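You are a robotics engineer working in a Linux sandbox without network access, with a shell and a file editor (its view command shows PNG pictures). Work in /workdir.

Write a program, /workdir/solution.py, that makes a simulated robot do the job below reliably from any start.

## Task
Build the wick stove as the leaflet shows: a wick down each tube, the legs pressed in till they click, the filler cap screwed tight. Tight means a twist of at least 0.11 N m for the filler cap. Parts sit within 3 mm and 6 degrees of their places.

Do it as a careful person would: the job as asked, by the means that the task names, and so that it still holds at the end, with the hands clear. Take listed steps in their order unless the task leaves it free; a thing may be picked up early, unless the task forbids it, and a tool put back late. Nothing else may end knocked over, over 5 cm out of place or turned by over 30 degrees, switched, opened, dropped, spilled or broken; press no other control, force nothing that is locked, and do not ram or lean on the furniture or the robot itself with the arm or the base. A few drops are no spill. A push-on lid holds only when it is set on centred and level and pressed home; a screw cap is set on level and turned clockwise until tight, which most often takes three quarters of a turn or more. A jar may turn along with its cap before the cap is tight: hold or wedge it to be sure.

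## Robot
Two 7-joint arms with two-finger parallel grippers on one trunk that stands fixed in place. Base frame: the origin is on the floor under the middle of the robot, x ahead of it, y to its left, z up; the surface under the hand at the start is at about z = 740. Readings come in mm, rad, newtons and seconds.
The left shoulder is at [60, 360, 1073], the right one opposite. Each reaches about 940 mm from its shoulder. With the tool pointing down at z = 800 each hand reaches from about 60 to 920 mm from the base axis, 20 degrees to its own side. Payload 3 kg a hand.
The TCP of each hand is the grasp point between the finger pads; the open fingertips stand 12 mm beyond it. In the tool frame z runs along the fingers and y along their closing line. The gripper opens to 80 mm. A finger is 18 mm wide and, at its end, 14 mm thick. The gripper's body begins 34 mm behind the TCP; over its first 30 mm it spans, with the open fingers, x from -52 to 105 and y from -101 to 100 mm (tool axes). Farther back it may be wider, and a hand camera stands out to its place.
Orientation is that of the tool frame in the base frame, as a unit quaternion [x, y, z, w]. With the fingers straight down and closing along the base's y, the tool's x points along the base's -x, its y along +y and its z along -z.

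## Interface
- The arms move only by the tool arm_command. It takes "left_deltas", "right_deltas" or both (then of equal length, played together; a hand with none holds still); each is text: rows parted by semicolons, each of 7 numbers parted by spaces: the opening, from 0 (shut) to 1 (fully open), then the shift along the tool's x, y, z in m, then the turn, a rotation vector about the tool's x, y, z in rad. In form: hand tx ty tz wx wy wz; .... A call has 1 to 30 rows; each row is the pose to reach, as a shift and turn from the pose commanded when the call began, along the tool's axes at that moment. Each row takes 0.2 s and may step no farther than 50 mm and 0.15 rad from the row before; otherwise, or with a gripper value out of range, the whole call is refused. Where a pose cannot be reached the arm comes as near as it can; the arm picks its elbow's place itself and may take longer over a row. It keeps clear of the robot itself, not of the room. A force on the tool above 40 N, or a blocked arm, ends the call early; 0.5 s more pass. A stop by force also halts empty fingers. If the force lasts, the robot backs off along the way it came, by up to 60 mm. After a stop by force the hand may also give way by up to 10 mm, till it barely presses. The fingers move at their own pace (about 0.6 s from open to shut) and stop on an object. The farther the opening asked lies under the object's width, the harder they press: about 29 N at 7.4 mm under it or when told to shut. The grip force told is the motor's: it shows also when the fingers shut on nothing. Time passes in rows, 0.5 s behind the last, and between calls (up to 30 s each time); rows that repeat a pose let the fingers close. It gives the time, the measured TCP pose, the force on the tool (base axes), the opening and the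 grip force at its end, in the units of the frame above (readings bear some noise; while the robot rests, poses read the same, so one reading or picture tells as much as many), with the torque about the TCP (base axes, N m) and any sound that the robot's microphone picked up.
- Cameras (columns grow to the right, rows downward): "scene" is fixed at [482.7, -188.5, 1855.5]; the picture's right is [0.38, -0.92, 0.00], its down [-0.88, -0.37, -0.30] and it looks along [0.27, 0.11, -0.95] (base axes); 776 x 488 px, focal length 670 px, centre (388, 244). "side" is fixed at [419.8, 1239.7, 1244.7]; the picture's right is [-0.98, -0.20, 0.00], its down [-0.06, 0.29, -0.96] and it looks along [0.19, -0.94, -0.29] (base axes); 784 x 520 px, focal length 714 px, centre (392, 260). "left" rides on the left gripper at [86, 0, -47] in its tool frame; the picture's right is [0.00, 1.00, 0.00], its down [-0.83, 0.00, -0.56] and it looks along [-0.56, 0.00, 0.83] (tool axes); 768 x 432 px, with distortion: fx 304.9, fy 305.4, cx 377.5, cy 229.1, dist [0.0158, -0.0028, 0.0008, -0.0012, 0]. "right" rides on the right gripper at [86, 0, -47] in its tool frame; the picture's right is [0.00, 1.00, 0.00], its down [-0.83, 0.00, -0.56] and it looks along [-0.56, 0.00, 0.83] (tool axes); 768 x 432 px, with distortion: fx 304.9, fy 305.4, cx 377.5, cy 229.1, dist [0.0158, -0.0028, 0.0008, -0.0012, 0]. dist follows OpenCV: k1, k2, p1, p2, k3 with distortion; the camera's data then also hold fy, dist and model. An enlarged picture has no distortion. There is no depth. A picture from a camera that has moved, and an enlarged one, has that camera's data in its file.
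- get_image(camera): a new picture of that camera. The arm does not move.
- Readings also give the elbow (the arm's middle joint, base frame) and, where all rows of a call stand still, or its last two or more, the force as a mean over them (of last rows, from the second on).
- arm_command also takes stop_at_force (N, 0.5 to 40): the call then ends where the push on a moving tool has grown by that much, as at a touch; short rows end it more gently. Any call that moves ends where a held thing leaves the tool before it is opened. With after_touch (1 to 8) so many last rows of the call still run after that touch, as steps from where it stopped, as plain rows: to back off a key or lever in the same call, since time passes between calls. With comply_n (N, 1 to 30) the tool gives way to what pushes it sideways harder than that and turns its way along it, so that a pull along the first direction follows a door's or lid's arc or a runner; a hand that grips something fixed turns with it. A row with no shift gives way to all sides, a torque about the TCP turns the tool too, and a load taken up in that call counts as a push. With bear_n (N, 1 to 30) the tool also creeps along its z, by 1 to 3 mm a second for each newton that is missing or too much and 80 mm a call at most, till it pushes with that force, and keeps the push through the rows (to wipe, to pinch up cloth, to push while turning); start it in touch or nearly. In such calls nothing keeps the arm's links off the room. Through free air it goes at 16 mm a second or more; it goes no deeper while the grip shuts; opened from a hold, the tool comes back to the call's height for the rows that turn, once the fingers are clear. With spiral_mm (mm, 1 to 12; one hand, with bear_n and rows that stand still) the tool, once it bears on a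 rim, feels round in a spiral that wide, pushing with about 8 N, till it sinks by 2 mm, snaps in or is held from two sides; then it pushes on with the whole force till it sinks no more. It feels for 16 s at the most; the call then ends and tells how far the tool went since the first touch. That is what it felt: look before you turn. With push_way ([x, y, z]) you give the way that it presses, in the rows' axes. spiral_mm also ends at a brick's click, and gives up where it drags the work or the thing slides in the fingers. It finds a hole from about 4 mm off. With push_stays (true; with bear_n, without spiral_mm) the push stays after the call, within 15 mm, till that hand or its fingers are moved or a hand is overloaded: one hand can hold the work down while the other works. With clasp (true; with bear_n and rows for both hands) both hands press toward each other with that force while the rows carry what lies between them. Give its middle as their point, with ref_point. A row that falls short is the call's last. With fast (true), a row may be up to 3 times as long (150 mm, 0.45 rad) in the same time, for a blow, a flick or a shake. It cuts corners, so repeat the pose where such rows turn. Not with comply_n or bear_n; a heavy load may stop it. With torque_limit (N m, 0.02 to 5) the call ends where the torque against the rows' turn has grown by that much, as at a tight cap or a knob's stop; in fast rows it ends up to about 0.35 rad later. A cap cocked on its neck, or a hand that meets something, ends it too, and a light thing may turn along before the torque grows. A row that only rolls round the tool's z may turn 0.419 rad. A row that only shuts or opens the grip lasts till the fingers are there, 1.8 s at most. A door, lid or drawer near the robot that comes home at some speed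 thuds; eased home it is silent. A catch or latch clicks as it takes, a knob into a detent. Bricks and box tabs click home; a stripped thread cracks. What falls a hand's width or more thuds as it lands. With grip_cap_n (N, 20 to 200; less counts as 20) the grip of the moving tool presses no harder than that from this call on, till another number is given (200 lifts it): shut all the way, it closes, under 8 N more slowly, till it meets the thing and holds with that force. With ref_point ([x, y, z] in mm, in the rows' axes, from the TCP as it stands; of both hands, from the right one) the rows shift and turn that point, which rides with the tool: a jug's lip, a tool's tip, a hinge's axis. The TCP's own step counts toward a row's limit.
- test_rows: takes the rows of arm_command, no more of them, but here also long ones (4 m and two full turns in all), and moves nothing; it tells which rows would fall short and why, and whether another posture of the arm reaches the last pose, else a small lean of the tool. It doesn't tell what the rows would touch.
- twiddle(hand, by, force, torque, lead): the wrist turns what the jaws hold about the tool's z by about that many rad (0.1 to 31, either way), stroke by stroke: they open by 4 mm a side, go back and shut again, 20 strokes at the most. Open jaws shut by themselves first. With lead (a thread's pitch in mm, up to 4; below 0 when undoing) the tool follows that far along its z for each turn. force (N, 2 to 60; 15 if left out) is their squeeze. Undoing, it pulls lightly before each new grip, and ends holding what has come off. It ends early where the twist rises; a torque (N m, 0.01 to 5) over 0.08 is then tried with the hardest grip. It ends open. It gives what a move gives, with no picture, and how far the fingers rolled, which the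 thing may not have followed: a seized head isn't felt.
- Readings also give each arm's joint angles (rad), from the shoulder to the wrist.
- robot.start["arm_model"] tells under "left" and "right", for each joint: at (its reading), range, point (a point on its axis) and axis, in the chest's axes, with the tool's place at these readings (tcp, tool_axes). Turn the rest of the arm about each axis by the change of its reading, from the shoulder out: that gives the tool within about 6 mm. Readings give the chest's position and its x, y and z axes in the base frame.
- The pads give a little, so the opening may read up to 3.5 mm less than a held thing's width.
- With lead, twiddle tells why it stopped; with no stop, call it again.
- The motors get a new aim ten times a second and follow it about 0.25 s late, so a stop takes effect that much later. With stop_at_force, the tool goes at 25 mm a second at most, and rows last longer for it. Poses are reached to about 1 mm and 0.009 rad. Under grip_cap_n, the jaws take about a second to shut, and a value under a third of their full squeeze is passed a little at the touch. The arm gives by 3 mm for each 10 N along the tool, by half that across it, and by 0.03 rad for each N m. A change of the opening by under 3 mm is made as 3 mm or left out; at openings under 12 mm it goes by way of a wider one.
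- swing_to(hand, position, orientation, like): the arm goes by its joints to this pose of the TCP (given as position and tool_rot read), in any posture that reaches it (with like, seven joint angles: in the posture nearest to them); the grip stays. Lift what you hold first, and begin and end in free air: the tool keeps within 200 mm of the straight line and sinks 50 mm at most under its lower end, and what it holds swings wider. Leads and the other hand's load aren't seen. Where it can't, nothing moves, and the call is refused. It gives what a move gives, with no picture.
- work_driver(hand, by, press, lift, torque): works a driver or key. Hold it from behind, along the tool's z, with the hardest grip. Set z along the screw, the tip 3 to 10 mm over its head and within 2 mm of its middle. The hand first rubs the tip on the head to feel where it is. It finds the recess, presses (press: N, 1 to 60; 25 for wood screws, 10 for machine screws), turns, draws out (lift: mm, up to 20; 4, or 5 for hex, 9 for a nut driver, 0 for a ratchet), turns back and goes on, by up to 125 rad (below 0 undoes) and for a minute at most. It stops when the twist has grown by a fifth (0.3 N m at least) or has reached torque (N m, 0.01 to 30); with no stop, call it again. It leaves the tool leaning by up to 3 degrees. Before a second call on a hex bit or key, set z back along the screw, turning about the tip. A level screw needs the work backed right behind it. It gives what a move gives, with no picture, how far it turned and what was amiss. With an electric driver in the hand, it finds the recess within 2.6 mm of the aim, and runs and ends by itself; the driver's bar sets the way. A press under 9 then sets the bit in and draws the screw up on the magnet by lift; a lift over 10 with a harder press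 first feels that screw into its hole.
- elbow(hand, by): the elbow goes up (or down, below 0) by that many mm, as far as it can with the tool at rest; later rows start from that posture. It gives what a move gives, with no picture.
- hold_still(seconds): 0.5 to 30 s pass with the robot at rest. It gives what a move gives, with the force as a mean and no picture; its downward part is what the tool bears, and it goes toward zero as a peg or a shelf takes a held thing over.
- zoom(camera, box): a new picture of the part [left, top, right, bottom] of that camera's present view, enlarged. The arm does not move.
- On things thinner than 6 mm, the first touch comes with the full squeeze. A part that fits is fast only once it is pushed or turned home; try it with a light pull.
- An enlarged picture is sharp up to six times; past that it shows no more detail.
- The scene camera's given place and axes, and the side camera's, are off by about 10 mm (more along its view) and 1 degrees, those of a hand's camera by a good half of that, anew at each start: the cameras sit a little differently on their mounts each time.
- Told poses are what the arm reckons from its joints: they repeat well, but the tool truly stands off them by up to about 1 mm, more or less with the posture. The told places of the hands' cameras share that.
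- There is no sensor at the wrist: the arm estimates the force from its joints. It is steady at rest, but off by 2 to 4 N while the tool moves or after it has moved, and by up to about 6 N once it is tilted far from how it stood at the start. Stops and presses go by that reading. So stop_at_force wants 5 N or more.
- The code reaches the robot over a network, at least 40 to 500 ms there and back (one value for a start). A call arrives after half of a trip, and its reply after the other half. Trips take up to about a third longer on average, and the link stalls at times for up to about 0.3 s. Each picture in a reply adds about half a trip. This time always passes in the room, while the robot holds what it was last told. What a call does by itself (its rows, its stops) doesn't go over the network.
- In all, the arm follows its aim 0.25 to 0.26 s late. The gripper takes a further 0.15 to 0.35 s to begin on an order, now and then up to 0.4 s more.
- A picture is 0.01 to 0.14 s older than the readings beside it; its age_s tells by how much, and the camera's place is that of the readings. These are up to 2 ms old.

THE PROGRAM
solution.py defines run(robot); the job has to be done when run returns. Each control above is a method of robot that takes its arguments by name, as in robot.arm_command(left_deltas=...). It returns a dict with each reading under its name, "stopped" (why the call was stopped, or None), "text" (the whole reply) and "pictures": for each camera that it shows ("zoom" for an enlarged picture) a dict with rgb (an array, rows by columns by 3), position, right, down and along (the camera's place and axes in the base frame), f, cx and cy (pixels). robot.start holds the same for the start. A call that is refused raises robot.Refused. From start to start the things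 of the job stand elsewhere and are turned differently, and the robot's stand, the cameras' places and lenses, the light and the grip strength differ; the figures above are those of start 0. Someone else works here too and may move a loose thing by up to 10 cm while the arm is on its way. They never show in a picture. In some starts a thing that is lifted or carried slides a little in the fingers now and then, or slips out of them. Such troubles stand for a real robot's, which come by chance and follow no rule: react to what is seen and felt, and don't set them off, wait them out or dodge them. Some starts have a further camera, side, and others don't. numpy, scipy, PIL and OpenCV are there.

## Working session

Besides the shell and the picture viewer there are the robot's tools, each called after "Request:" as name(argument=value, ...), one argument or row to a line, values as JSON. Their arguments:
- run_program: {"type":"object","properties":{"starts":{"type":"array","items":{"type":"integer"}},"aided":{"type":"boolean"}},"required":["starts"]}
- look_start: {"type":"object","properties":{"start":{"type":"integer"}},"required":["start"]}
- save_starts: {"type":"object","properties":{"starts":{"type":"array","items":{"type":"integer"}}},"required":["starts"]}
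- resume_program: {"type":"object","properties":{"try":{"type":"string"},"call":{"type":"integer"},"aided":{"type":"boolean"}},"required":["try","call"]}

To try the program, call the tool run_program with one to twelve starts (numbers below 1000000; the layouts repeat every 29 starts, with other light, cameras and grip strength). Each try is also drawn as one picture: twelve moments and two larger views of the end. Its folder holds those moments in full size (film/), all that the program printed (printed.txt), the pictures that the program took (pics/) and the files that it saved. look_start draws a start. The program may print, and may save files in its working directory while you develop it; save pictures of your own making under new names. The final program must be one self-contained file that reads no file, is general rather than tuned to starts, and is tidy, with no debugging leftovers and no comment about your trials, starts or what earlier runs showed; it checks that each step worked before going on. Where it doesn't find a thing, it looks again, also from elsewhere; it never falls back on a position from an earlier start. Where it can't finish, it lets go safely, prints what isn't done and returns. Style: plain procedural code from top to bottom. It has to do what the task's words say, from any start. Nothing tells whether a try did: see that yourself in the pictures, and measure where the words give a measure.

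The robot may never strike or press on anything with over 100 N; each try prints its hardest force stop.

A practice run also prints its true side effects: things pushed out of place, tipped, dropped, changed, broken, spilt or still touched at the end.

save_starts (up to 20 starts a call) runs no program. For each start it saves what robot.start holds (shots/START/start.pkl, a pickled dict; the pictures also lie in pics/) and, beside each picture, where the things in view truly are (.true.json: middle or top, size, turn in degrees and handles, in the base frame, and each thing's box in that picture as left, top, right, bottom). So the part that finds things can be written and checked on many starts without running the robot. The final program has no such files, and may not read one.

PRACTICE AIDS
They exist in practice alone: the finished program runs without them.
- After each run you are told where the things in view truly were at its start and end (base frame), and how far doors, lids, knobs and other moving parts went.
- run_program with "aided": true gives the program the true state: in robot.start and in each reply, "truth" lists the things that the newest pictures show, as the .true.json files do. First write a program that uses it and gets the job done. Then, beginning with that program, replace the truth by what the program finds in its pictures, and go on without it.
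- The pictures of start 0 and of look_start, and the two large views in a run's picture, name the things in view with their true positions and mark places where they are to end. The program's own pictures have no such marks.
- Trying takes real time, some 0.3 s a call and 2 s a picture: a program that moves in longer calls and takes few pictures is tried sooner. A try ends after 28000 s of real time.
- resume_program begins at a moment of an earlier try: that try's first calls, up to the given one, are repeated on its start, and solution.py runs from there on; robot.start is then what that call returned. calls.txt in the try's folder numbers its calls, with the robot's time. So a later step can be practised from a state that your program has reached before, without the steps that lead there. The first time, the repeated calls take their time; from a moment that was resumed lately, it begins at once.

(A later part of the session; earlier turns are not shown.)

```bash
cd /workdir && cat src/a_geom.py src/b_model.py src/c_world.py src/d_arm.py src/z_dev.py
```

```text
"""Builds the wick stove in the leaflet's order: filler cap, wicks, small sleeve, large sleeve, legs, pan ring.

Things are found and measured by fitting edge models to pictures from the hand cameras.
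Lengths are in mm. Poses are 4 x 4 matrices; many functions also take stacks of them.
"""
import cv2
import numpy as np
from scipy.ndimage import minimum_filter
from scipy.optimize import least_squares
from scipy.spatial.distance import cdist
from scipy.spatial.transform import Rotation

# ---------------------------------------------------------------- geometry

TABLE = 740.0
UP = np.array([0.0, 0.0, 1.0])


def frame(position=(0, 0, 0), turn=(0, 0, 0)):
    position, turn = np.broadcast_arrays(position, turn)
    pose = np.tile(np.eye(4), (*turn.shape[:-1], 1, 1))
    pose[..., :3, :3] = Rotation.from_rotvec(np.array(turn, float)).as_matrix()
    pose[..., :3, 3] = position
    return pose


def upright(x=0, y=0, z=0, yaw=0):
    return frame((x, y, z), np.multiply.outer(yaw, UP))


def sloped(degrees):
    return frame(turn=np.multiply.outer(np.radians(degrees), (0, 1, 0)))


def inverse(pose):
    return np.linalg.inv(pose)


def apply(pose, points):
    return np.asarray(points) @ pose[..., :3, :3].swapaxes(-1, -2) + pose[..., None, :3, 3]


def raised(pose, height):
    return frame(np.multiply.outer(height, UP)) @ pose


def length(vectors):
    return np.linalg.norm(vectors, axis=-1)


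def unit(vectors):
    return vectors / (length(vectors)[..., None] + 1e-9)


def yaw_of(pose):
    return np.arctan2(pose[..., 1, 0], pose[..., 0, 0])


def turn_of(pose):
    return Rotation.from_matrix(pose[..., :3, :3]).as_rotvec()


def apart(first, second):
    return length(first[..., :3, 3] - second[..., :3, 3])


def angle_between(first, second):
    return length(turn_of(inverse(first) @ second))


def polar(radius, degrees):
    return radius * np.cos(np.radians(degrees)), radius * np.sin(np.radians(degrees))


def combined(firsts, seconds):
    """Every pose of the first stack, followed by every pose of the second."""
    return (np.reshape(firsts, (-1, 1, 4, 4)) @ seconds).reshape(-1, 4, 4)


def thinned(rows, count):
    return rows[np.unique(np.linspace(0, len(rows) - 1, count).astype(int))]


def grid(xs, ys, zs):
    return np.stack(np.meshgrid(xs, ys, zs), -1).reshape(-1, 3)


def poses_around(pose, span, step, yaws=(0,), lifts=(0,)):
    steps = np.arange(-(span // step), span // step + 1) * step
    shifts = grid(steps, steps, lifts)[:, None]
    poses = np.tile(np.float32(upright(yaw=yaws) @ pose), (len(shifts), 1, 1, 1))
    poses[..., :3, 3] = pose[:3, 3] + shifts
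    return poses.reshape(-1, 4, 4)


# ---------------------------------------------------------------- shapes
# An edge is a row: point, tangent, and how far the outline stands off the point as seen by a camera.
# A solid is a tube along z: x, y, inner radius, outer radius, bottom, top.

def circle(x, y, z, radius):
    a = np.linspace(0, 2 * np.pi, int(8 * np.sqrt(radius)), endpoint=False)
    return np.c_[x + radius * np.cos(a), y + radius * np.sin(a), z + 0 * a, -np.sin(a), np.cos(a), 0 * a, 0 * a]


def line(start, end, aside=0.0):
    way = np.subtract(end, start)
    count = int(2 * np.sqrt(length(way)))
    along = (np.arange(count) + 0.5) / count
    return np.c_[start + along[:, None] * way, np.tile([*unit(way), aside], (count, 1))]


def flanks(x, y, radius, bottom, top):
    return np.vstack([line((x, y, bottom), (x, y, top), side * radius) for side in (1, -1)])


def rectangle(x, y, z):
    corners = [(x, y, z), (-x, y, z), (-x, -y, z), (x, -y, z)]
    return np.vstack([line(corners[i - 1], corners[i]) for i in range(4)])


def bevel(x, y, z, radius, lower_radius, depth):
    return np.vstack([circle(x, y, z, radius), circle(x, y, z - depth, lower_radius)])


def shape(height, edges, solids, repeats=0):
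    """repeats is how often the shape looks the same in a full turn, or 0 if it is round."""
    return dict(height=height, edges=np.vstack(edges), solids=solids, repeats=repeats)


TUBES = [polar(41, 30 + 60 * i) for i in range(6)]
SOCKETS = [polar(95, 60 + 120 * i) for i in range(3)]
WICK_HOLES = [(x, y) for x in (-40, 0, 40) for y in (-20, 20)]
LEG_HOLES = [(x, 0) for x in (-45, 0, 45)]
NECK = circle(97, 0, 85.3, 8.4)
SHAPES = {
    'tank': shape(
        104,
        [bevel(0, 0, 103.1, 62.5, 59.9, 0), circle(0, 0, 104, 21), bevel(0, 0, 50, 113, 119.7, 8.3),
         NECK, flanks(97, 0, 10.3, 52, 74)]
        + [bevel(x, y, 95.4, 6.5, 4.4, 2.3) for x, y in TUBES]
        + [bevel(x, y, 70.1, 7.8, 5.7, 2) for x, y in SOCKETS] + [circle(x, y, 70.1, 10.5) for x, y in SOCKETS],
        [(0, 0, 0, 119.7, 0, 41.7), (0, 0, 0, 113, 0, 50), (0, 0, 0, 62.5, 50, 93), (0, 0, 59, 62.5, 92, 103),
         (0, 0, 0, 23.5, 92, 101), (97, 0, 0, 10.3, 50, 85)] + [(x, y, 0, 10.5, 50, 68) for x, y in SOCKETS], 1),
    'ring': shape(
        31,
        [bevel(0, 0, 13, r, r, 3.8) for r in (84.2, 105.8)] + [bevel(x, y, 13.7, 3.6, 13.5, 13.5) for x, y in SOCKETS]
        + [line((*polar(43, a), z), (*polar(end, a), z), side)
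           for a in (0, 120, 240) for side in (-2.4, 2.4) for z, end in ((15.1, 82), (29.7, 102))],
        [(0, 0, 84.2, 105.8, 9.2, 13)] + [(x, y, 0, 13.5, 0, 13.7) for x, y in SOCKETS]
        + [(*polar(r, a), 0, 2.4, 15, 29.7) for a in (0, 120, 240) for r in range(42, 104, 4)], 3),
    'large sleeve': shape(
        70.4, [bevel(0, 0, z, 56.9, 53.7, 0) for z in (0, 70.4)] + [flanks(0, 0, 56.9, 0, 70)],
        [(0, 0, 53.7, 56.9, 0, 70.4)]),
    'leg block': shape(30, [rectangle(70, 28, 30)] + [circle(x, y, 30, 6.3) for x, y in LEG_HOLES], [], 2),
    'wick block': shape(26, [rectangle(62, 40, 26)] + [circle(x, y, 26, 5) for x, y in WICK_HOLES], [], 2),
    'small sleeve': shape(
        72, [bevel(0, 0, 69, 28, 28, 69), circle(0, 0, 0, 25), flanks(0, 0, 28, 0, 69)], [(0, 0, 0, 28, 0, 69)]),
    'cap': shape(
        22, [bevel(0, 0, 0, 16, 13.2, 0), circle(0, 0, 1.5, 11.6), bevel(0, 0, 22, 14, 15.9, 3),
             flanks(0, 0, 16.2, 1, 18)],
        [(0, 0, 0, 15.9, 1.5, 19), (0, 0, 13.2, 15.9, 0, 2), (0, 0, 0, 14, 18, 22)]),
    'wick': shape(
        63, [bevel(0, 0, 63, 3.1, 3.1, 63), flanks(0, 0, 4, 2, 46), flanks(0, 0, 4, 46, 61)],
        [(0, 0, 0, 4, 2, 61), (0, 0, 0, 3.1, 0, 63)]),
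    'leg': shape(
        131, [bevel(0, 0, 117.5, 5.5, 5.5, 115.5), flanks(0, 0, 5.5, 2, 117), flanks(0, 0, 3, 118, 127)],
        [(0, 0, 0, 5.5, 2, 117.5), (0, 0, 0, 3, 0, 130)]),
}
# Spots on a thing, and the bounds of their brightness (against the whole picture), redness and yellowness.
COLOURS = {
    'tank': (circle(0, 0, 50, 108), (0, -9, -9), (9, -0.2, 9)),
    'ring': (circle(0, 0, 13, 95), (0, -9, -9), (0.8, 0.22, 9)),
    'large sleeve': (circle(0, 0, 70.4, 55.3), (0.6, -0.25, -9), (9, 0.2, 9)),
    'small sleeve': (circle(0, 0, 70, 20), (0.6, -0.25, -9), (9, 0.16, 9)),
    'cap': (circle(0, 0, 21, 14), (0.4, 0.18, 0.45), (9, 9, 9)),
    'wick': (line((0, 0, 2), (0, 0, 61)), (0.8, -0.25, -9), (9, 0.16, 9)),
    'leg': (line((0, 0, 2), (0, 0, 117)), (0, -9, -9), (0.7, 9, 9)),
}


# ---------------------------------------------------------------- what is where

SIDES = {'left': 1, 'right': -1}
readings = {}  # the robot's newest readings
openings = {}  # hand: the opening asked of it
mounts = {}  # hand: how its camera sits off the place that the robot tells
things = {}  # name: (holder, pose in the holder); a holder is 'room', 'nowhere', a hand or another thing
heard = set()  # holds 'snap' if there has been a click since a part was last lifted
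aims = []  # the tool pose last aimed at
shunned = []  # the tool poses that led to trouble with the present part


class Trouble(Exception):
    """A step did not work."""


def kind(name):
    return name.rstrip(' 123456')


def where(name):
    if name in ('room', 'nowhere'):
        return np.eye(4)
    if name in SIDES:
        return frame(readings[name + '_position'], Rotation.from_quat(readings[name + '_tool_rot']).as_rotvec())
    holder, pose = things[name]
    return where(holder) @ pose


def centre_of(name):
    return upright(z=SHAPES[kind(name)]['height'] / 2)


def middle(name, pose=None):
    return ((where(name) if pose is None else pose) @ centre_of(name))[..., :3, 3]


def ends(name):
    """A part's own axes, and the same turned end for end."""
    return centre_of(name) @ frame(turn=[(0, 0, 0), (np.pi, 0, 0)]) @ inverse(centre_of(name))


def note(name, pose, holder=None):
    holder = holder or things[name][0]
    things[name] = holder, inverse(where(holder)) @ frame(pose[:3, 3], turn_of(pose))


def lose(name):
    note(name, where(name), 'nowhere')


def held_by(holder):
    return [name for name in things if things[name][0] == holder]


def family(name):
    return [name] + [member for child in held_by(name) for member in family(child)]


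def known():
    return [name for root in ('room', *SIDES) for name in family(root)[1:]]


def outline(name):
    return np.vstack([apply(where(member), SHAPES[kind(member)]['edges'][:, :3]) for member in family(name)])


def skin(name):
    """Points all over a part, about its middle, on which it can come to rest."""
    points = np.vstack([circle(x, y, z, outer)[:, :3] for x, y, _, outer, bottom, top in SHAPES[kind(name)]['solids']
                        for z in np.linspace(bottom, top, 2 + int((top - bottom) / 14))])
    return apply(inverse(centre_of(name)), thinned(points, 400))


def cells(points):
    return np.round((points[..., :2] + (0, 1000)) / 2).clip(0, 999).astype(np.int32)


def height_map(skip=None, margin=0):
    """The top of whatever stands on the table, but for one thing, in cells of 2 mm and widened by margin."""
    heights = np.full((1000, 1000), TABLE, np.float32)
    for name in set(family('room')[1:]) - set(family(skip)):
        pose = where(name)
        pieces = [(apply(pose, bevel(x, y, top, outer, outer, top - bottom)[:, :3]), inner)
                  for x, y, inner, outer, bottom, top in SHAPES[kind(name)]['solids']]
        for points, inner in pieces or [(apply(pose, SHAPES[name]['edges'][:, :3]), 0)]:
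            layer = np.zeros_like(heights)
            cv2.fillConvexPoly(layer, cv2.convexHull(cells(points)), float(points[:, 2].max()))
            if inner and abs(pose[2, 2]) > 0.99:
                cv2.circle(layer, cells(points.mean(0)).tolist(), int(inner / 2), 0, -1)
            np.maximum(heights, layer, out=heights)
    return cv2.dilate(heights, cv2.getStructuringElement(cv2.MORPH_ELLIPSE, (margin + 1, margin + 1)))


def clearance(heights, points):
    """How far each set of points could sink before it meets the height map."""
    spots = cells(points)
    return (points[..., 2] - heights[spots[..., 1], spots[..., 0]]).min(-1)


def gap_under(name):
    return clearance(height_map(name), apply(where(name) @ centre_of(name), skin(name)))


def box_points(x, y, z, spacing):
    return grid(*[np.linspace(low, high, 2 + int((high - low) / spacing)) for low, high in (x, y, z)])


def hand_points(opening):
    """Points that fill the fingers, the gripper's body, the camera and the flange, in the tool's axes."""
    half = opening / 2
    finger = np.vstack([box_points((-9, 9), (half, half + 14), (-8, 12), 6),
                        box_points((-10, 10), (half, half + 20), (-18, -9), 8),
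                        box_points((-11, 11), (half, half + 27), (-34, -19), 10)])
    return np.vstack([finger, finger * (1, -1, 1),
                      box_points((-22, 22), (-101, 101), (-44, -34), 11),
                      box_points((-32, 32), (-101, 101), (-64, -54), 14),
                      box_points((-52, -20), (-35, 35), (-90, -47), 14),
                      box_points((35, 107), (-45, 45), (-78, -44), 14),
                      box_points((-55, 55), (-55, 55), (-200, -100), 30)])


# ---------------------------------------------------------------- reach

def shoulder(hand):
    return np.add(readings['chest position'], readings['arm_model'][hand]['point'][0])


def bearing(hand, position):
    way = np.subtract(position, shoulder(hand))
    return np.arctan2(way[..., 1], way[..., 0])


def arm_length(hands, poses):
    """How far out the nearest of these hands has to go to each pose."""
    return np.min([length(poses[..., :2, 3] - shoulder(hand)[:2]) for hand in hands], 0)


def nearer_hand(position):
    return min(SIDES, key=lambda hand: length(position - shoulder(hand)))


def other_hand(hand):
    return 'left' if hand == 'right' else 'right'


def tool_pose(position, heading, tilt):
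    """Fingers down and camera toward heading; a tilt (degrees) swings the fingers forward and the camera up."""
    return upright(*position, heading) @ sloped(-tilt) @ np.diag([1, -1, -1, 1])


def facing(hand, position, tilt, swivel=0):
    """A tool pose with the camera away from the shoulder, or swivelled outward from there (degrees)."""
    return tool_pose(position, bearing(hand, position) + SIDES[hand] * np.radians(swivel), tilt)


def lean_and_swivel(hand, pose):
    axis = np.cross(-UP, pose[..., :3, 2])
    lean = unit(axis) * np.arctan2(length(axis), -pose[..., 2, 2])[..., None]
    swivel = np.degrees(yaw_of(frame(turn=-lean) @ pose) - bearing(hand, pose[..., :3, 3])) * SIDES[hand]
    return lean, (swivel + 45) % 360 - 45


def outward(hand, pose):
    """How much of the tool's lean is straight away from the shoulder."""
    return (pose[..., :2, 2] * unit(pose[..., :2, 3] - shoulder(hand)[:2])).sum(-1)


def sideways(hand, pose):
    return length(pose[..., :2, 2]) - outward(hand, pose)


def wrist_bend(hand, pose):
    """About how far the wrist is bent (rad). While it is nearly straight, the arm steers the tool poorly."""
    way = pose[..., :3, 3] - shoulder(hand)
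    return 0.002 * length(way[..., :2]) + 0.0018 * way[..., 2] - 1.6 * outward(hand, pose) - 0.13


def twist(hand):
    """How far the upper arm or the forearm is rolled (rad)."""
    return np.abs(readings[hand + '_joint angles'])[[2, 4]].max()


def easy(hand, pose):
    """Whether the arm takes this pose in its plain posture, elbow up and forearm untwisted."""
    lean, swivel = lean_and_swivel(hand, pose)
    return (abs(swivel - 135) < 152) & (length(lean) < 0.66) & (sideways(hand, pose) < 0.3)


def overreach(hand, pose):
    flange = pose[..., :3, 3] - 207 * pose[..., :3, 2] - shoulder(hand)
    return np.hypot(length(np.cross(flange, pose[..., :3, 2])) - 88, (flange * pose[..., :3, 2]).sum(-1)) - 709


def within_reach(hand, pose, spare=0):
    """The same tool pose, drawn in toward the shoulder if it is too far out."""
    pose = pose.copy()
    for _ in range(5):
        excess = np.maximum(0, overreach(hand, pose) + spare)
        pose[..., :2, 3] -= unit(pose[..., :2, 3] - shoulder(hand)[:2]) * excess[..., None]
    return pose


# ---------------------------------------------------------------- moving

def command(robot, hand, poses, **options):
    """Take the tool through these poses. Give the reason if it was stopped."""
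    rows = [(openings[hand] / 80, *step[:3, 3] / 1000, *turn_of(step)) for step in inverse(where(hand)) @ poses]
    text = ';'.join(' '.join(f'{value:.6f}' for value in row) for row in rows)
    take_note(hand, robot.arm_command(**{hand + '_deltas': text}, **options))
    return readings['stopped']


def take_note(hand, reply):
    readings.update(reply)
    if 'snap' in reply['text']:
        heard.add('snap')
    for name in held_by(hand):
        if readings[hand + '_width'] < 1.5 or 'left the tool' in reply['text']:
            lose(name)
            raise Trouble(f'the {name} slipped out of the {hand} hand')


def path(hand, goal, stride):
    """Poses along a straight line, the wrist turning the way round that keeps it off its limit."""
    start = where(hand)
    (first_lean, first_swivel), (last_lean, last_swivel) = lean_and_swivel(hand, start), lean_and_swivel(hand, goal)
    swivels = np.radians(np.unwrap([first_swivel, last_swivel], discont=325, period=360)) * SIDES[hand]
    first = np.r_[start[:3, 3], first_lean, bearing(hand, start[:3, 3]) + swivels[0]]
    last = np.r_[goal[:3, 3], last_lean, bearing(hand, goal[:3, 3]) + swivels[1]]
    count = 1 + int(max(apart(start, goal) / stride, length((last - first)[3:]) / 0.125))
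    return [within_reach(hand, frame(step[:3], step[3:6]) @ tool_pose((0, 0, 0), step[6], 0))
            for step in np.linspace(first, last, count + 1)[1:]]


def move(robot, hand, goal, stride=35):
    poses = path(hand, goal, stride)
    stopped = command(robot, hand, poses[:22])
    if stopped or apart(where(hand), poses[:22][-1]) > 6 or angle_between(where(hand), poses[:22][-1]) > 0.06:
        raise Trouble(f'the {hand} arm did not get there: {stopped or "out of its reach"}')
    if len(poses) > 22:
        move(robot, hand, goal, stride)


def feel(robot, hand, goal, force=7):
    """Go down slowly, stop at a touch, and leave no push behind."""
    stopped = command(robot, hand, path(hand, goal, max(3, apart(where(hand), goal) / 28)), stop_at_force=force)
    short = where(hand)[2, 3] - goal[2, 3]
    if short > 2 and not stopped:
        command(robot, hand, [raised(where(hand), short)])


def set_jaws(robot, hand, opening, force=200):
    openings[hand] = opening
    command(robot, hand, [where(hand)] * 2, grip_cap_n=force)
    return readings[hand + '_width']


def aloft(hand, pose):
    """The same tool pose, raised until the hand and its load pass over everything on the table."""
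    load = [apply(inverse(where(hand)), outline(name)) for name in held_by(hand)]
    lowest = apply(pose, np.vstack([hand_points(80), *load]))[:, 2].min()
    highest = max([TABLE + 137] + [outline(name)[:, 2].max() for name in held_by('room') + ['tank']])
    return raised(pose, max(0, highest + (60 if held_by('nowhere') else 25) - lowest))


def rise(robot, hand):
    if apart(where(hand), aloft(hand, where(hand))) > 2:
        move(robot, hand, aloft(hand, where(hand)), 20)


def park(robot, hand):
    """Take the hand aside, and there bring the arm back into its plain posture if it has drifted from that."""
    rest = facing(hand, (600, 20 + 400 * SIDES[hand], TABLE + 320), 20, 20)
    rest = raised(aloft(hand, rest), 60) if held_by(hand) else rest
    if apart(where(hand), rest) > 10:
        rise(robot, hand)
        move(robot, hand, rest)
    if twist(hand) > 0.7:
        take_note(hand, robot.swing_to(hand=hand, position=rest[:3, 3].tolist(), like=[0, -0.1, 0, 2.3, 0, 0.6, -2.8],
                                       orientation=Rotation.from_rotvec(turn_of(rest)).as_quat().tolist()))


def travel(robot, hand, goal, opening=None):
    """Go up, across and down to the goal."""
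    rise(robot, hand)
    if twist(hand) > 1.3 and easy(hand, where(hand)) and apart(aloft(hand, goal), where(hand)) > 60:
        park(robot, hand)
    openings[hand] = opening or openings[hand]
    if apart(goal, aloft(hand, goal)) > 2:
        move(robot, hand, aloft(hand, goal))
    move(robot, hand, goal)


def make_way(robot, hand):
    park(robot, other_hand(hand))


# ---------------- development harness (not part of the final program) ----------------
import pickle as _pk, copy as _cp, traceback as _tb, time as _tm, builtins as _bi
_L = dict(views=[], truth=None, log=open('trace.txt', 'w'), n=0, tag='', hook=None)
_TN = {'tank': 'stove tank', 'ring': 'pan ring', 'large sleeve': 'large burner sleeve', 'small sleeve': 'small burner sleeve',
       'cap': 'filler cap', 'leg block': 'leg block', 'wick block': 'wick block', 'wick': 'cotton wick', 'leg': 'stove leg'}
def _t(*a): _bi.print('%3d %6.1f' % (_L['n'], readings.get('t', 0)), *a, file=_L['log'], flush=True)
def print(*a): _t('PRINT', *a); _bi.print('#%d' % _L['n'], *[str(x)[:700] for x in a])
def _r(x, n=1): return np.round(np.array(x, float), n).tolist()
def _state(): return dict(things=_cp.deepcopy(things), mounts=dict(mounts), openings=dict(openings), heard=set(heard),
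                          readings={k: v for k, v in readings.items() if k not in ('pictures', 'truth')})
class _Robot:
    def __init__(s, r): s._r = r; s.start = r.start; s.Refused = r.Refused
    def __getattr__(s, name):
        def f(**k):
            r = getattr(s._r, name)(**k); _L['n'] += 1
            if r.get('pictures'): _L['truth'] = r.get('truth')
            else:
                h = k.get('hand') or ('left' if 'left_deltas' in k else 'right')
                if h + '_position' in r:
                    st = [x.name for x in _tb.extract_stack()[:-1] if x.name not in ('command', 'send_rows', 'f', 'run', '_run', 'fit_part', '<module>', '_run_code', '_run_module_as_main')][-3:]
                    _t('/'.join(st), h[0], r[h + '_position'], 'F', r[h + '_ft_force'], 'Mz', r[h + '_moment'][2], 'w', r[h + '_width'], 'g', r[h + '_grasp_force'],
                       'q', _r(r[h + '_joint angles']), 'STOP ' + r['stopped'] if r['stopped'] else '', *[l for l in r['text'].split('\n') if 'heard' in l])
            return r
        return f
def _true(name):
    c = middle(name); T = [t for t in _L['truth'] or [] if t['name'] == _TN[kind(name)]]
    if not T: return None, None
    t = min(T, key=lambda t: length(t['centre'] - c)); return t, t['centre'] - c
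def _err(name):
    if name not in known(): return 'lost'
    t, e = _true(name)
    return 'at %s tilt %.0f' % (_r(middle(name), 0), np.degrees(np.arccos(where(name)[2, 2].clip(-1, 1)))) + (' true-est %s tilt %s' % (_r(e), t['tilt']) if t else '')
_take = take_view
def take_view(robot, hand, points=None):
    v = _take(robot, hand, points)
    _L['views'].append(dict(n=_L['n'], hand=hand, truth=_L['truth'], tag='', stack=[x.name for x in _tb.extract_stack()[-6:-1]], **_state()))
    return v
def _wrap(fn, i, show=False):
    def f(*a, **k):
        t0 = _tm.process_time(); r = fn(*a, **k)
        if 'search' not in [x.name for x in _tb.extract_stack()]:
            (print if show else _t)('  ' + fn.__name__, a[i], '' if r is None else _r(r, 2), _err(a[i]), '%.0fs' % (_tm.process_time() - t0))
        return r
    return f
settle, search, search_fallen, sits = (_wrap(f, 1) for f in (settle, search, search_fallen, sits))
measure_held, find_fallen = _wrap(measure_held, 2), _wrap(find_fallen, 1)
_plan = plan
def plan(name):
    t0 = _tm.process_time(); r = _plan(name)
    _L.setdefault('plans', []).append(dict(n=_L['n'], name=name, **_state()))
    if not r: return r
    g = r[1]
    _t('  plan', name, r[0], 'tilt %.0f' % np.degrees(np.arctan2(g[0, 2], -g[2, 2])), '' if r[2] is None else 'HANDOVER', r[3], _r(np.unique(r[4][:, 2, 2].round(1))), '%.1fs' % (_tm.process_time() - t0))
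    return r
_recover = recover
def recover(robot, name):
    if 'truth' in robot.start:
        robot.get_image(camera='scene')
        _t(' truly', [(t['centre'], t['tilt']) for t in _L['truth'] or [] if t['name'] == _TN[kind(name)] and (t['tilt'] > 3 or kind(name) not in BLOCKS)])
    _recover(robot, name)
_run = run
def run(robot):
    t0 = _tm.process_time()
    try: _run(_Robot(robot))
    except Exception: print(_tb.format_exc()[-700:])
    _pk.dump(_L.get('plans'), open('plans.pkl', 'wb')); _pk.dump(_L['views'], open('views.pkl', 'wb')); print('cpu %.0f s, %d views' % (_tm.process_time() - t0, len(_L['views'])))
```

```bash
cd /workdir && for s in 41 93; do grep -n "screw_cap" runs/029_start$s/trace.txt | grep -v "/move\|grasp" | awk 'NR%3==2' | cut -c1-220 | head -24; echo; done; ls runs/029_start41; head -c 1500 runs/029_start41/calls.txt
```

```text
70: 64  124.2 screw_cap l [761.0, 126.7, 834.6] F [-1.2, 1.1, 1.3] Mz 0.31 w 31.0 g 20.1 q [0.1, 0.9, 0.3, 1.3, -0.3, 0.9, -2.7] 
74: 68  133.3 screw_cap l [760.6, 127.1, 834.9] F [-3.0, -0.4, 0.8] Mz 0.06 w 31.0 g 19.9 q [0.1, 0.9, 0.3, 1.3, -0.3, 0.9, -2.5] STOP stopped in row 11 (left hand): the torque grew by the amount asked; the commanded pos
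78: 72  142.3 screw_cap l [760.9, 127.1, 833.3] F [-1.4, -1.2, -0.8] Mz 0.14 w 31.3 g 19.4 q [0.1, 0.9, 0.3, 1.3, -0.3, 0.9, -2.7] 
82: 76  152.1 screw_cap l [759.9, 127.3, 832.5] F [0.9, 0.0, 0.6] Mz 0.16 w 31.3 g 20.4 q [0.1, 0.9, 0.3, 1.3, -0.3, 1.0, -2.7] STOP stopped in row 12 (left hand): the torque grew by the amount asked; the commanded pose 
86: 80  163.6 screw_cap l [760.7, 127.2, 832.7] F [-1.3, -1.8, -0.1] Mz 0.12 w 31.3 g 20.3 q [0.2, 0.9, 0.1, 1.3, -0.1, 0.9, -1.5] STOP stopped in row 3 (left hand): the torque grew by the amount asked; the commanded pos
90: 84  169.0 screw_cap l [760.4, 127.1, 832.3] F [-1.2, -0.7, 0.8] Mz -0.01 w 31.0 g 20.0 q [0.2, 0.9, 0.1, 1.3, -0.1, 0.9, -1.7] STOP stopped in row 4 (left hand): the torque grew by the amount asked; the commanded pos
94: 88  175.3 screw_cap l [760.6, 127.2, 832.3] F [-2.4, -0.3, 0.9] Mz -0.05 w 31.0 g 19.7 q [0.2, 0.9, 0.1, 1.3, -0.1, 0.9, -1.5] STOP stopped in row 3 (left hand): the torque grew by the amount asked; the commanded pos
98: 92  181.0 screw_cap l [760.5, 127.2, 832.2] F [-0.6, 0.4, -0.6] Mz -0.08 w 31.7 g 20.6 q [0.2, 0.9, 0.1, 1.3, -0.1, 0.9, -1.4] STOP stopped in row 3 (left hand): the torque grew by the amount asked; the commanded pos
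102: 96  186.1 screw_cap l [760.0, 127.0, 832.9] F [-1.9, -0.3, 0.2] Mz 0.01 w 31.0 g 20.0 q [0.2, 0.9, 0.1, 1.3, -0.1, 0.9, -1.4] STOP stopped in row 3 (left hand): the torque grew by the amount asked; the commanded pos
106:100  191.2 screw_cap l [760.5, 127.1, 832.3] F [-1.1, 1.0, -0.8] Mz -0.05 w 31.3 g 19.9 q [0.2, 0.9, 0.2, 1.3, -0.2, 0.9, -1.8] STOP stopped in row 6 (left hand): the torque grew by the amount asked; the commanded po
110:104  198.2 screw_cap l [760.2, 127.2, 832.6] F [-0.8, -0.2, 0.3] Mz 0.05 w 31.3 g 19.6 q [0.0, 0.9, 0.4, 1.3, -0.4, 0.9, -2.7] 
114:108  208.7 screw_cap l [760.7, 127.1, 831.6] F [-1.9, -2.5, 0.4] Mz 0.15 w 31.3 g 20.0 q [0.1, 0.9, 0.4, 1.3, -0.4, 1.0, -2.7] 
118:112  217.8 screw_cap l [760.6, 127.1, 832.4] F [-1.2, -1.4, -1.7] Mz 0.15 w 31.3 g 19.7 q [0.1, 0.9, 0.3, 1.3, -0.3, 0.9, -2.1] STOP stopped in row 8 (left hand): the torque grew by the amount asked; the commanded po
122:116  225.5 screw_cap l [760.4, 127.0, 832.5] F [-1.9, -0.4, 0.0] Mz -0.06 w 31.3 g 20.0 q [0.1, 0.9, 0.2, 1.3, -0.2, 0.9, -1.8] STOP stopped in row 6 (left hand): the torque grew by the amount asked; the commanded po
126:120  232.6 screw_cap l [760.3, 126.7, 833.2] F [-0.9, -0.2, 0.8] Mz -0.1 w 31.0 g 19.7 q [0.2, 0.9, 0.1, 1.3, -0.1, 0.9, -1.2] STOP stopped in row 2 (left hand): the torque grew by the amount asked; the commanded pos
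130:124  237.3 screw_cap l [760.1, 126.3, 833.1] F [-2.9, 1.3, -0.6] Mz -0.08 w 31.3 g 20.2 q [0.2, 0.9, 0.2, 1.3, -0.2, 0.9, -1.3] STOP stopped in row 3 (left hand): the torque grew by the amount asked; the commanded po
134:128  242.5 screw_cap l [760.5, 127.5, 832.9] F [-3.1, -0.1, -2.0] Mz -0.05 w 31.0 g 20.0 q [0.2, 0.9, 0.1, 1.3, -0.1, 0.9, -1.2] STOP stopped in row 2 (left hand): the torque grew by the amount asked; the commanded p
138:132  247.1 screw_cap l [760.5, 127.5, 832.8] F [-2.0, 0.0, -1.2] Mz -0.21 w 31.3 g 20.1 q [0.2, 0.9, 0.2, 1.3, -0.2, 0.9, -1.3] STOP stopped in row 2 (left hand): the torque grew by the amount asked; the commanded po
142:136  251.9 screw_cap l [760.5, 127.3, 832.9] F [-2.1, 0.7, -0.9] Mz -0.01 w 31.0 g 19.7 q [0.2, 0.9, 0.2, 1.3, -0.2, 0.9, -1.2] STOP stopped in row 2 (left hand): the torque grew by the amount asked; the commanded po
146:140  256.7 screw_cap l [760.5, 127.5, 832.9] F [-1.2, 0.2, 0.7] Mz 0.07 w 31.3 g 20.5 q [0.2, 0.9, 0.2, 1.3, -0.2, 0.9, -1.2] STOP stopped in row 2 (left hand): the torque grew by the amount asked; the commanded pose
150:144  261.7 screw_cap l [759.8, 126.8, 833.0] F [-0.6, -1.3, 1.3] Mz -0.18 w 31.0 g 20.3 q [0.2, 0.9, 0.2, 1.3, -0.2, 0.9, -1.6] STOP stopped in row 4 (left hand): the torque grew by the amount asked; the commanded po
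154:148  268.2 screw_cap l [760.7, 127.4, 833.1] F [-0.8, 0.6, 0.0] Mz -0.12 w 31.0 g 20.4 q [0.2, 0.9, 0.2, 1.3, -0.2, 0.9, -1.2] STOP stopped in row 2 (left hand): the torque grew by the amount asked; the commanded pos
158:152  272.9 screw_cap l [760.2, 126.9, 833.0] F [-1.1, 0.8, 0.0] Mz -0.3 w 31.0 g 19.8 q [0.2, 0.9, 0.2, 1.3, -0.2, 0.9, -1.5] STOP stopped in row 4 (left hand): the torque grew by the amount asked; the commanded pose
162:156  279.1 screw_cap l [759.8, 126.6, 833.0] F [-2.2, 1.6, 0.3] Mz -0.02 w 31.3 g 20.4 q [0.2, 0.9, 0.2, 1.3, -0.2, 0.9, -1.5] STOP stopped in row 3 (left hand): the torque grew by the amount asked; the commanded pos

75: 69  129.5 screw_cap r [615.1, 55.6, 835.6] F [-1.6, -0.7, -1.3] Mz -0.06 w 31.2 g 21.4 q [0.7, 0.7, -0.1, 1.6, 0.0, 0.8, -1.4] 
79: 73  138.5 screw_cap r [615.0, 55.9, 834.9] F [-2.1, -0.7, -1.8] Mz 0.01 w 31.4 g 19.0 q [0.6, 0.7, 0.0, 1.6, -0.1, 0.8, -1.9] STOP stopped in row 10 (right hand): the torque grew by the amount asked; the commanded po
83: 77  147.0 screw_cap r [615.4, 55.7, 834.6] F [-1.1, -0.8, -1.8] Mz 0.0 w 31.4 g 19.3 q [0.5, 0.7, 0.1, 1.6, -0.1, 0.8, -2.3] STOP stopped in row 5 (right hand): the torque grew by the amount asked; the commanded pose
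87: 81  153.3 screw_cap r [615.2, 55.5, 833.9] F [-1.3, 0.3, -1.6] Mz 0.12 w 31.0 g 18.0 q [0.7, 0.7, -0.0, 1.6, 0.0, 0.8, -1.4] 
91: 85  162.7 screw_cap r [614.8, 55.9, 833.4] F [-2.2, -0.9, -0.8] Mz -0.07 w 31.0 g 19.7 q [0.5, 0.8, 0.2, 1.6, -0.2, 0.8, -2.5] STOP stopped in row 4 (right hand): the torque grew by the amount asked; the commanded po
95: 89  169.0 screw_cap r [615.0, 55.8, 833.7] F [-1.4, 0.0, -0.4] Mz 0.13 w 31.4 g 19.4 q [0.4, 0.8, 0.2, 1.6, -0.2, 0.8, -2.6] STOP stopped in row 3 (right hand): the torque grew by the amount asked; the commanded pose
99: 93  174.2 screw_cap r [615.0, 56.0, 833.9] F [-3.1, 1.5, -1.2] Mz 0.03 w 31.0 g 18.4 q [0.4, 0.8, 0.3, 1.6, -0.2, 0.8, -2.7] STOP stopped in row 3 (right hand): the torque grew by the amount asked; the commanded pose
103: 97  179.3 screw_cap r [615.4, 55.9, 833.7] F [-2.2, -0.1, 0.1] Mz 0.13 w 31.4 g 19.1 q [0.4, 0.8, 0.2, 1.6, -0.2, 0.8, -2.6] STOP stopped in row 4 (right hand): the torque grew by the amount asked; the commanded pos
107:101  184.3 screw_cap r [615.1, 55.4, 833.2] F [-1.3, 0.0, -1.1] Mz 0.09 w 31.2 g 18.7 q [0.6, 0.7, 0.0, 1.6, -0.0, 0.8, -1.4] 
111:105  194.2 screw_cap r [615.0, 56.3, 833.6] F [-1.7, 0.3, -1.2] Mz -0.02 w 31.0 g 18.6 q [0.4, 0.8, 0.3, 1.6, -0.2, 0.8, -2.5] STOP stopped in row 3 (right hand): the torque grew by the amount asked; the commanded po
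115:109  199.9 screw_cap r [615.5, 55.9, 834.0] F [-1.4, 1.3, -1.3] Mz 0.02 w 31.2 g 18.6 q [0.4, 0.8, 0.3, 1.6, -0.3, 0.8, -2.7] STOP stopped in row 3 (right hand): the torque grew by the amount asked; the commanded pos
119:113  205.2 screw_cap r [614.9, 55.0, 833.6] F [-3.0, 0.3, -1.8] Mz 0.04 w 31.4 g 19.0 q [0.4, 0.8, 0.3, 1.6, -0.3, 0.8, -2.6] STOP stopped in row 3 (right hand): the torque grew by the amount asked; the commanded pos
123:117  210.2 screw_cap r [615.1, 56.4, 832.4] F [-3.6, 0.7, -0.5] Mz 0.02 w 30.9 g 19.1 q [0.6, 0.7, 0.0, 1.6, -0.0, 0.8, -1.4] 
127:121  220.0 screw_cap r [614.4, 56.5, 834.2] F [-2.9, 2.0, -0.7] Mz -0.04 w 30.9 g 19.6 q [0.4, 0.8, 0.3, 1.6, -0.3, 0.8, -2.7] STOP stopped in row 2 (right hand): the torque grew by the amount asked; the commanded po
131:125  224.6 screw_cap r [615.2, 55.5, 832.6] F [-0.3, -1.4, -0.1] Mz 0.06 w 30.9 g 18.1 q [0.6, 0.7, 0.0, 1.6, -0.1, 0.8, -1.4] 
135:129  234.2 screw_cap r [615.0, 56.2, 833.3] F [-2.1, 1.5, -2.4] Mz 0.27 w 31.0 g 19.5 q [0.6, 0.7, 0.1, 1.6, -0.1, 0.8, -1.4] 
139:133  243.6 screw_cap r [614.7, 55.8, 833.8] F [-0.2, -1.4, -2.2] Mz 0.04 w 31.4 g 19.4 q [0.4, 0.8, 0.3, 1.6, -0.3, 0.8, -2.8] STOP stopped in row 2 (right hand): the torque grew by the amount asked; the commanded po
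143:137  248.4 screw_cap r [614.7, 55.8, 833.7] F [-1.0, 1.2, -0.9] Mz -0.28 w 31.4 g 19.0 q [0.4, 0.8, 0.3, 1.6, -0.3, 0.8, -2.7] STOP stopped in row 2 (right hand): the torque grew by the amount asked; the commanded po
147:141  253.2 screw_cap r [614.9, 55.8, 833.6] F [-2.1, 0.9, -2.0] Mz -0.22 w 30.9 g 17.3 q [0.4, 0.8, 0.3, 1.6, -0.3, 0.8, -2.5] STOP stopped in row 3 (right hand): the torque grew by the amount asked; the commanded po
151:145  258.9 screw_cap r [615.2, 55.4, 833.7] F [-0.4, -0.6, -0.8] Mz 0.05 w 31.2 g 19.4 q [0.3, 0.8, 0.4, 1.6, -0.3, 0.8, -2.7] STOP stopped in row 2 (right hand): the torque grew by the amount asked; the commanded po
155:149  263.4 screw_cap r [615.1, 55.6, 833.6] F [-0.5, -1.1, -1.2] Mz 0.05 w 31.4 g 20.0 q [0.3, 0.8, 0.4, 1.6, -0.4, 0.8, -2.7] STOP stopped in row 2 (right hand): the torque grew by the amount asked; the commanded po
159:153  268.1 screw_cap r [615.1, 55.7, 833.5] F [-1.4, 0.7, -1.4] Mz 0.02 w 31.4 g 19.0 q [0.3, 0.8, 0.4, 1.6, -0.4, 0.8, -2.7] STOP stopped in row 2 (right hand): the torque grew by the amount asked; the commanded pos
163:157  272.8 screw_cap r [615.1, 55.6, 833.6] F [-2.3, 1.1, 0.0] Mz -0.34 w 31.0 g 17.6 q [0.4, 0.8, 0.3, 1.6, -0.3, 0.8, -2.5] STOP stopped in row 3 (right hand): the torque grew by the amount asked; the commanded pos
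167:161  278.3 screw_cap r [614.9, 55.6, 833.4] F [-1.5, 1.9, 0.0] Mz -0.1 w 31.4 g 19.5 q [0.3, 0.8, 0.4, 1.6, -0.4, 0.8, -2.7] STOP stopped in row 2 (right hand): the torque grew by the amount asked; the commanded pose

calls.txt
film
film.png
pics
plans.pkl
printed.txt
solution.py
trace.txt
views.pkl
1 5.0 s arm_command
2 5.9 s arm_command
3 11.0 s arm_command
4 12.9 s arm_command
5 13.0 s zoom
6 16.4 s arm_command
7 17.2 s arm_command
8 17.4 s zoom
9 18.8 s arm_command
10 22.3 s arm_command
11 23.2 s arm_command
12 23.3 s zoom
13 24.6 s arm_command
14 27.8 s arm_command
15 28.7 s arm_command
16 28.9 s zoom
17 30.1 s arm_command
18 34.5 s arm_command
19 37.1 s swing_to
20 40.6 s arm_command
21 41.4 s arm_command
22 41.6 s zoom
23 42.8 s arm_command
24 46.3 s arm_command
25 46.5 s zoom
26 50.1 s arm_command
27 50.3 s zoom
28 55.0 s arm_command
29 57.0 s arm_command
30 57.2 s zoom
31 67.8 s arm_command
32 68.0 s zoom
33 69.7 s arm_command
34 71.8 s arm_command
35 73.8 s arm_command
36 80.4 s arm_command
37 81.9 s arm_command
38 83.4 s arm_command
39 83.5 s zoom
40 89.0 s arm_command
41 91.1 s arm_command
42 91.2 s zoom
43 93.9 s arm_command
44 94.0 s zoom
45 96.5 s arm_command
46 98.0 s arm_command
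47 99.4 s arm_command
48 101.5 s arm_command
49 101.7 s zoom
50 106.2 s arm_command
51 107.2 s arm_command
52 107.4 s zoom
53 107.9 s zoom
54 109.6 s arm_command
55 111.8 s arm_command
56 113.5 s arm_command
57 114.9 s arm_command
58 117.1 s arm_command
59 117.3 s zoom
60 118.9 s arm_command
61 121.6 s arm_command
62 123.1 s arm_command
63 124.2 s arm_command
64 127.2 s arm_command
65 128.5 s arm_command
66 131.8 s arm_command
67 133.3 s arm_command
68 136.5 s arm_command
69 137.9 s arm_command
70 140.8 s arm_command
71 142.3 s arm_command
72 145.8 s arm_command
73 147.2 s arm_co
```

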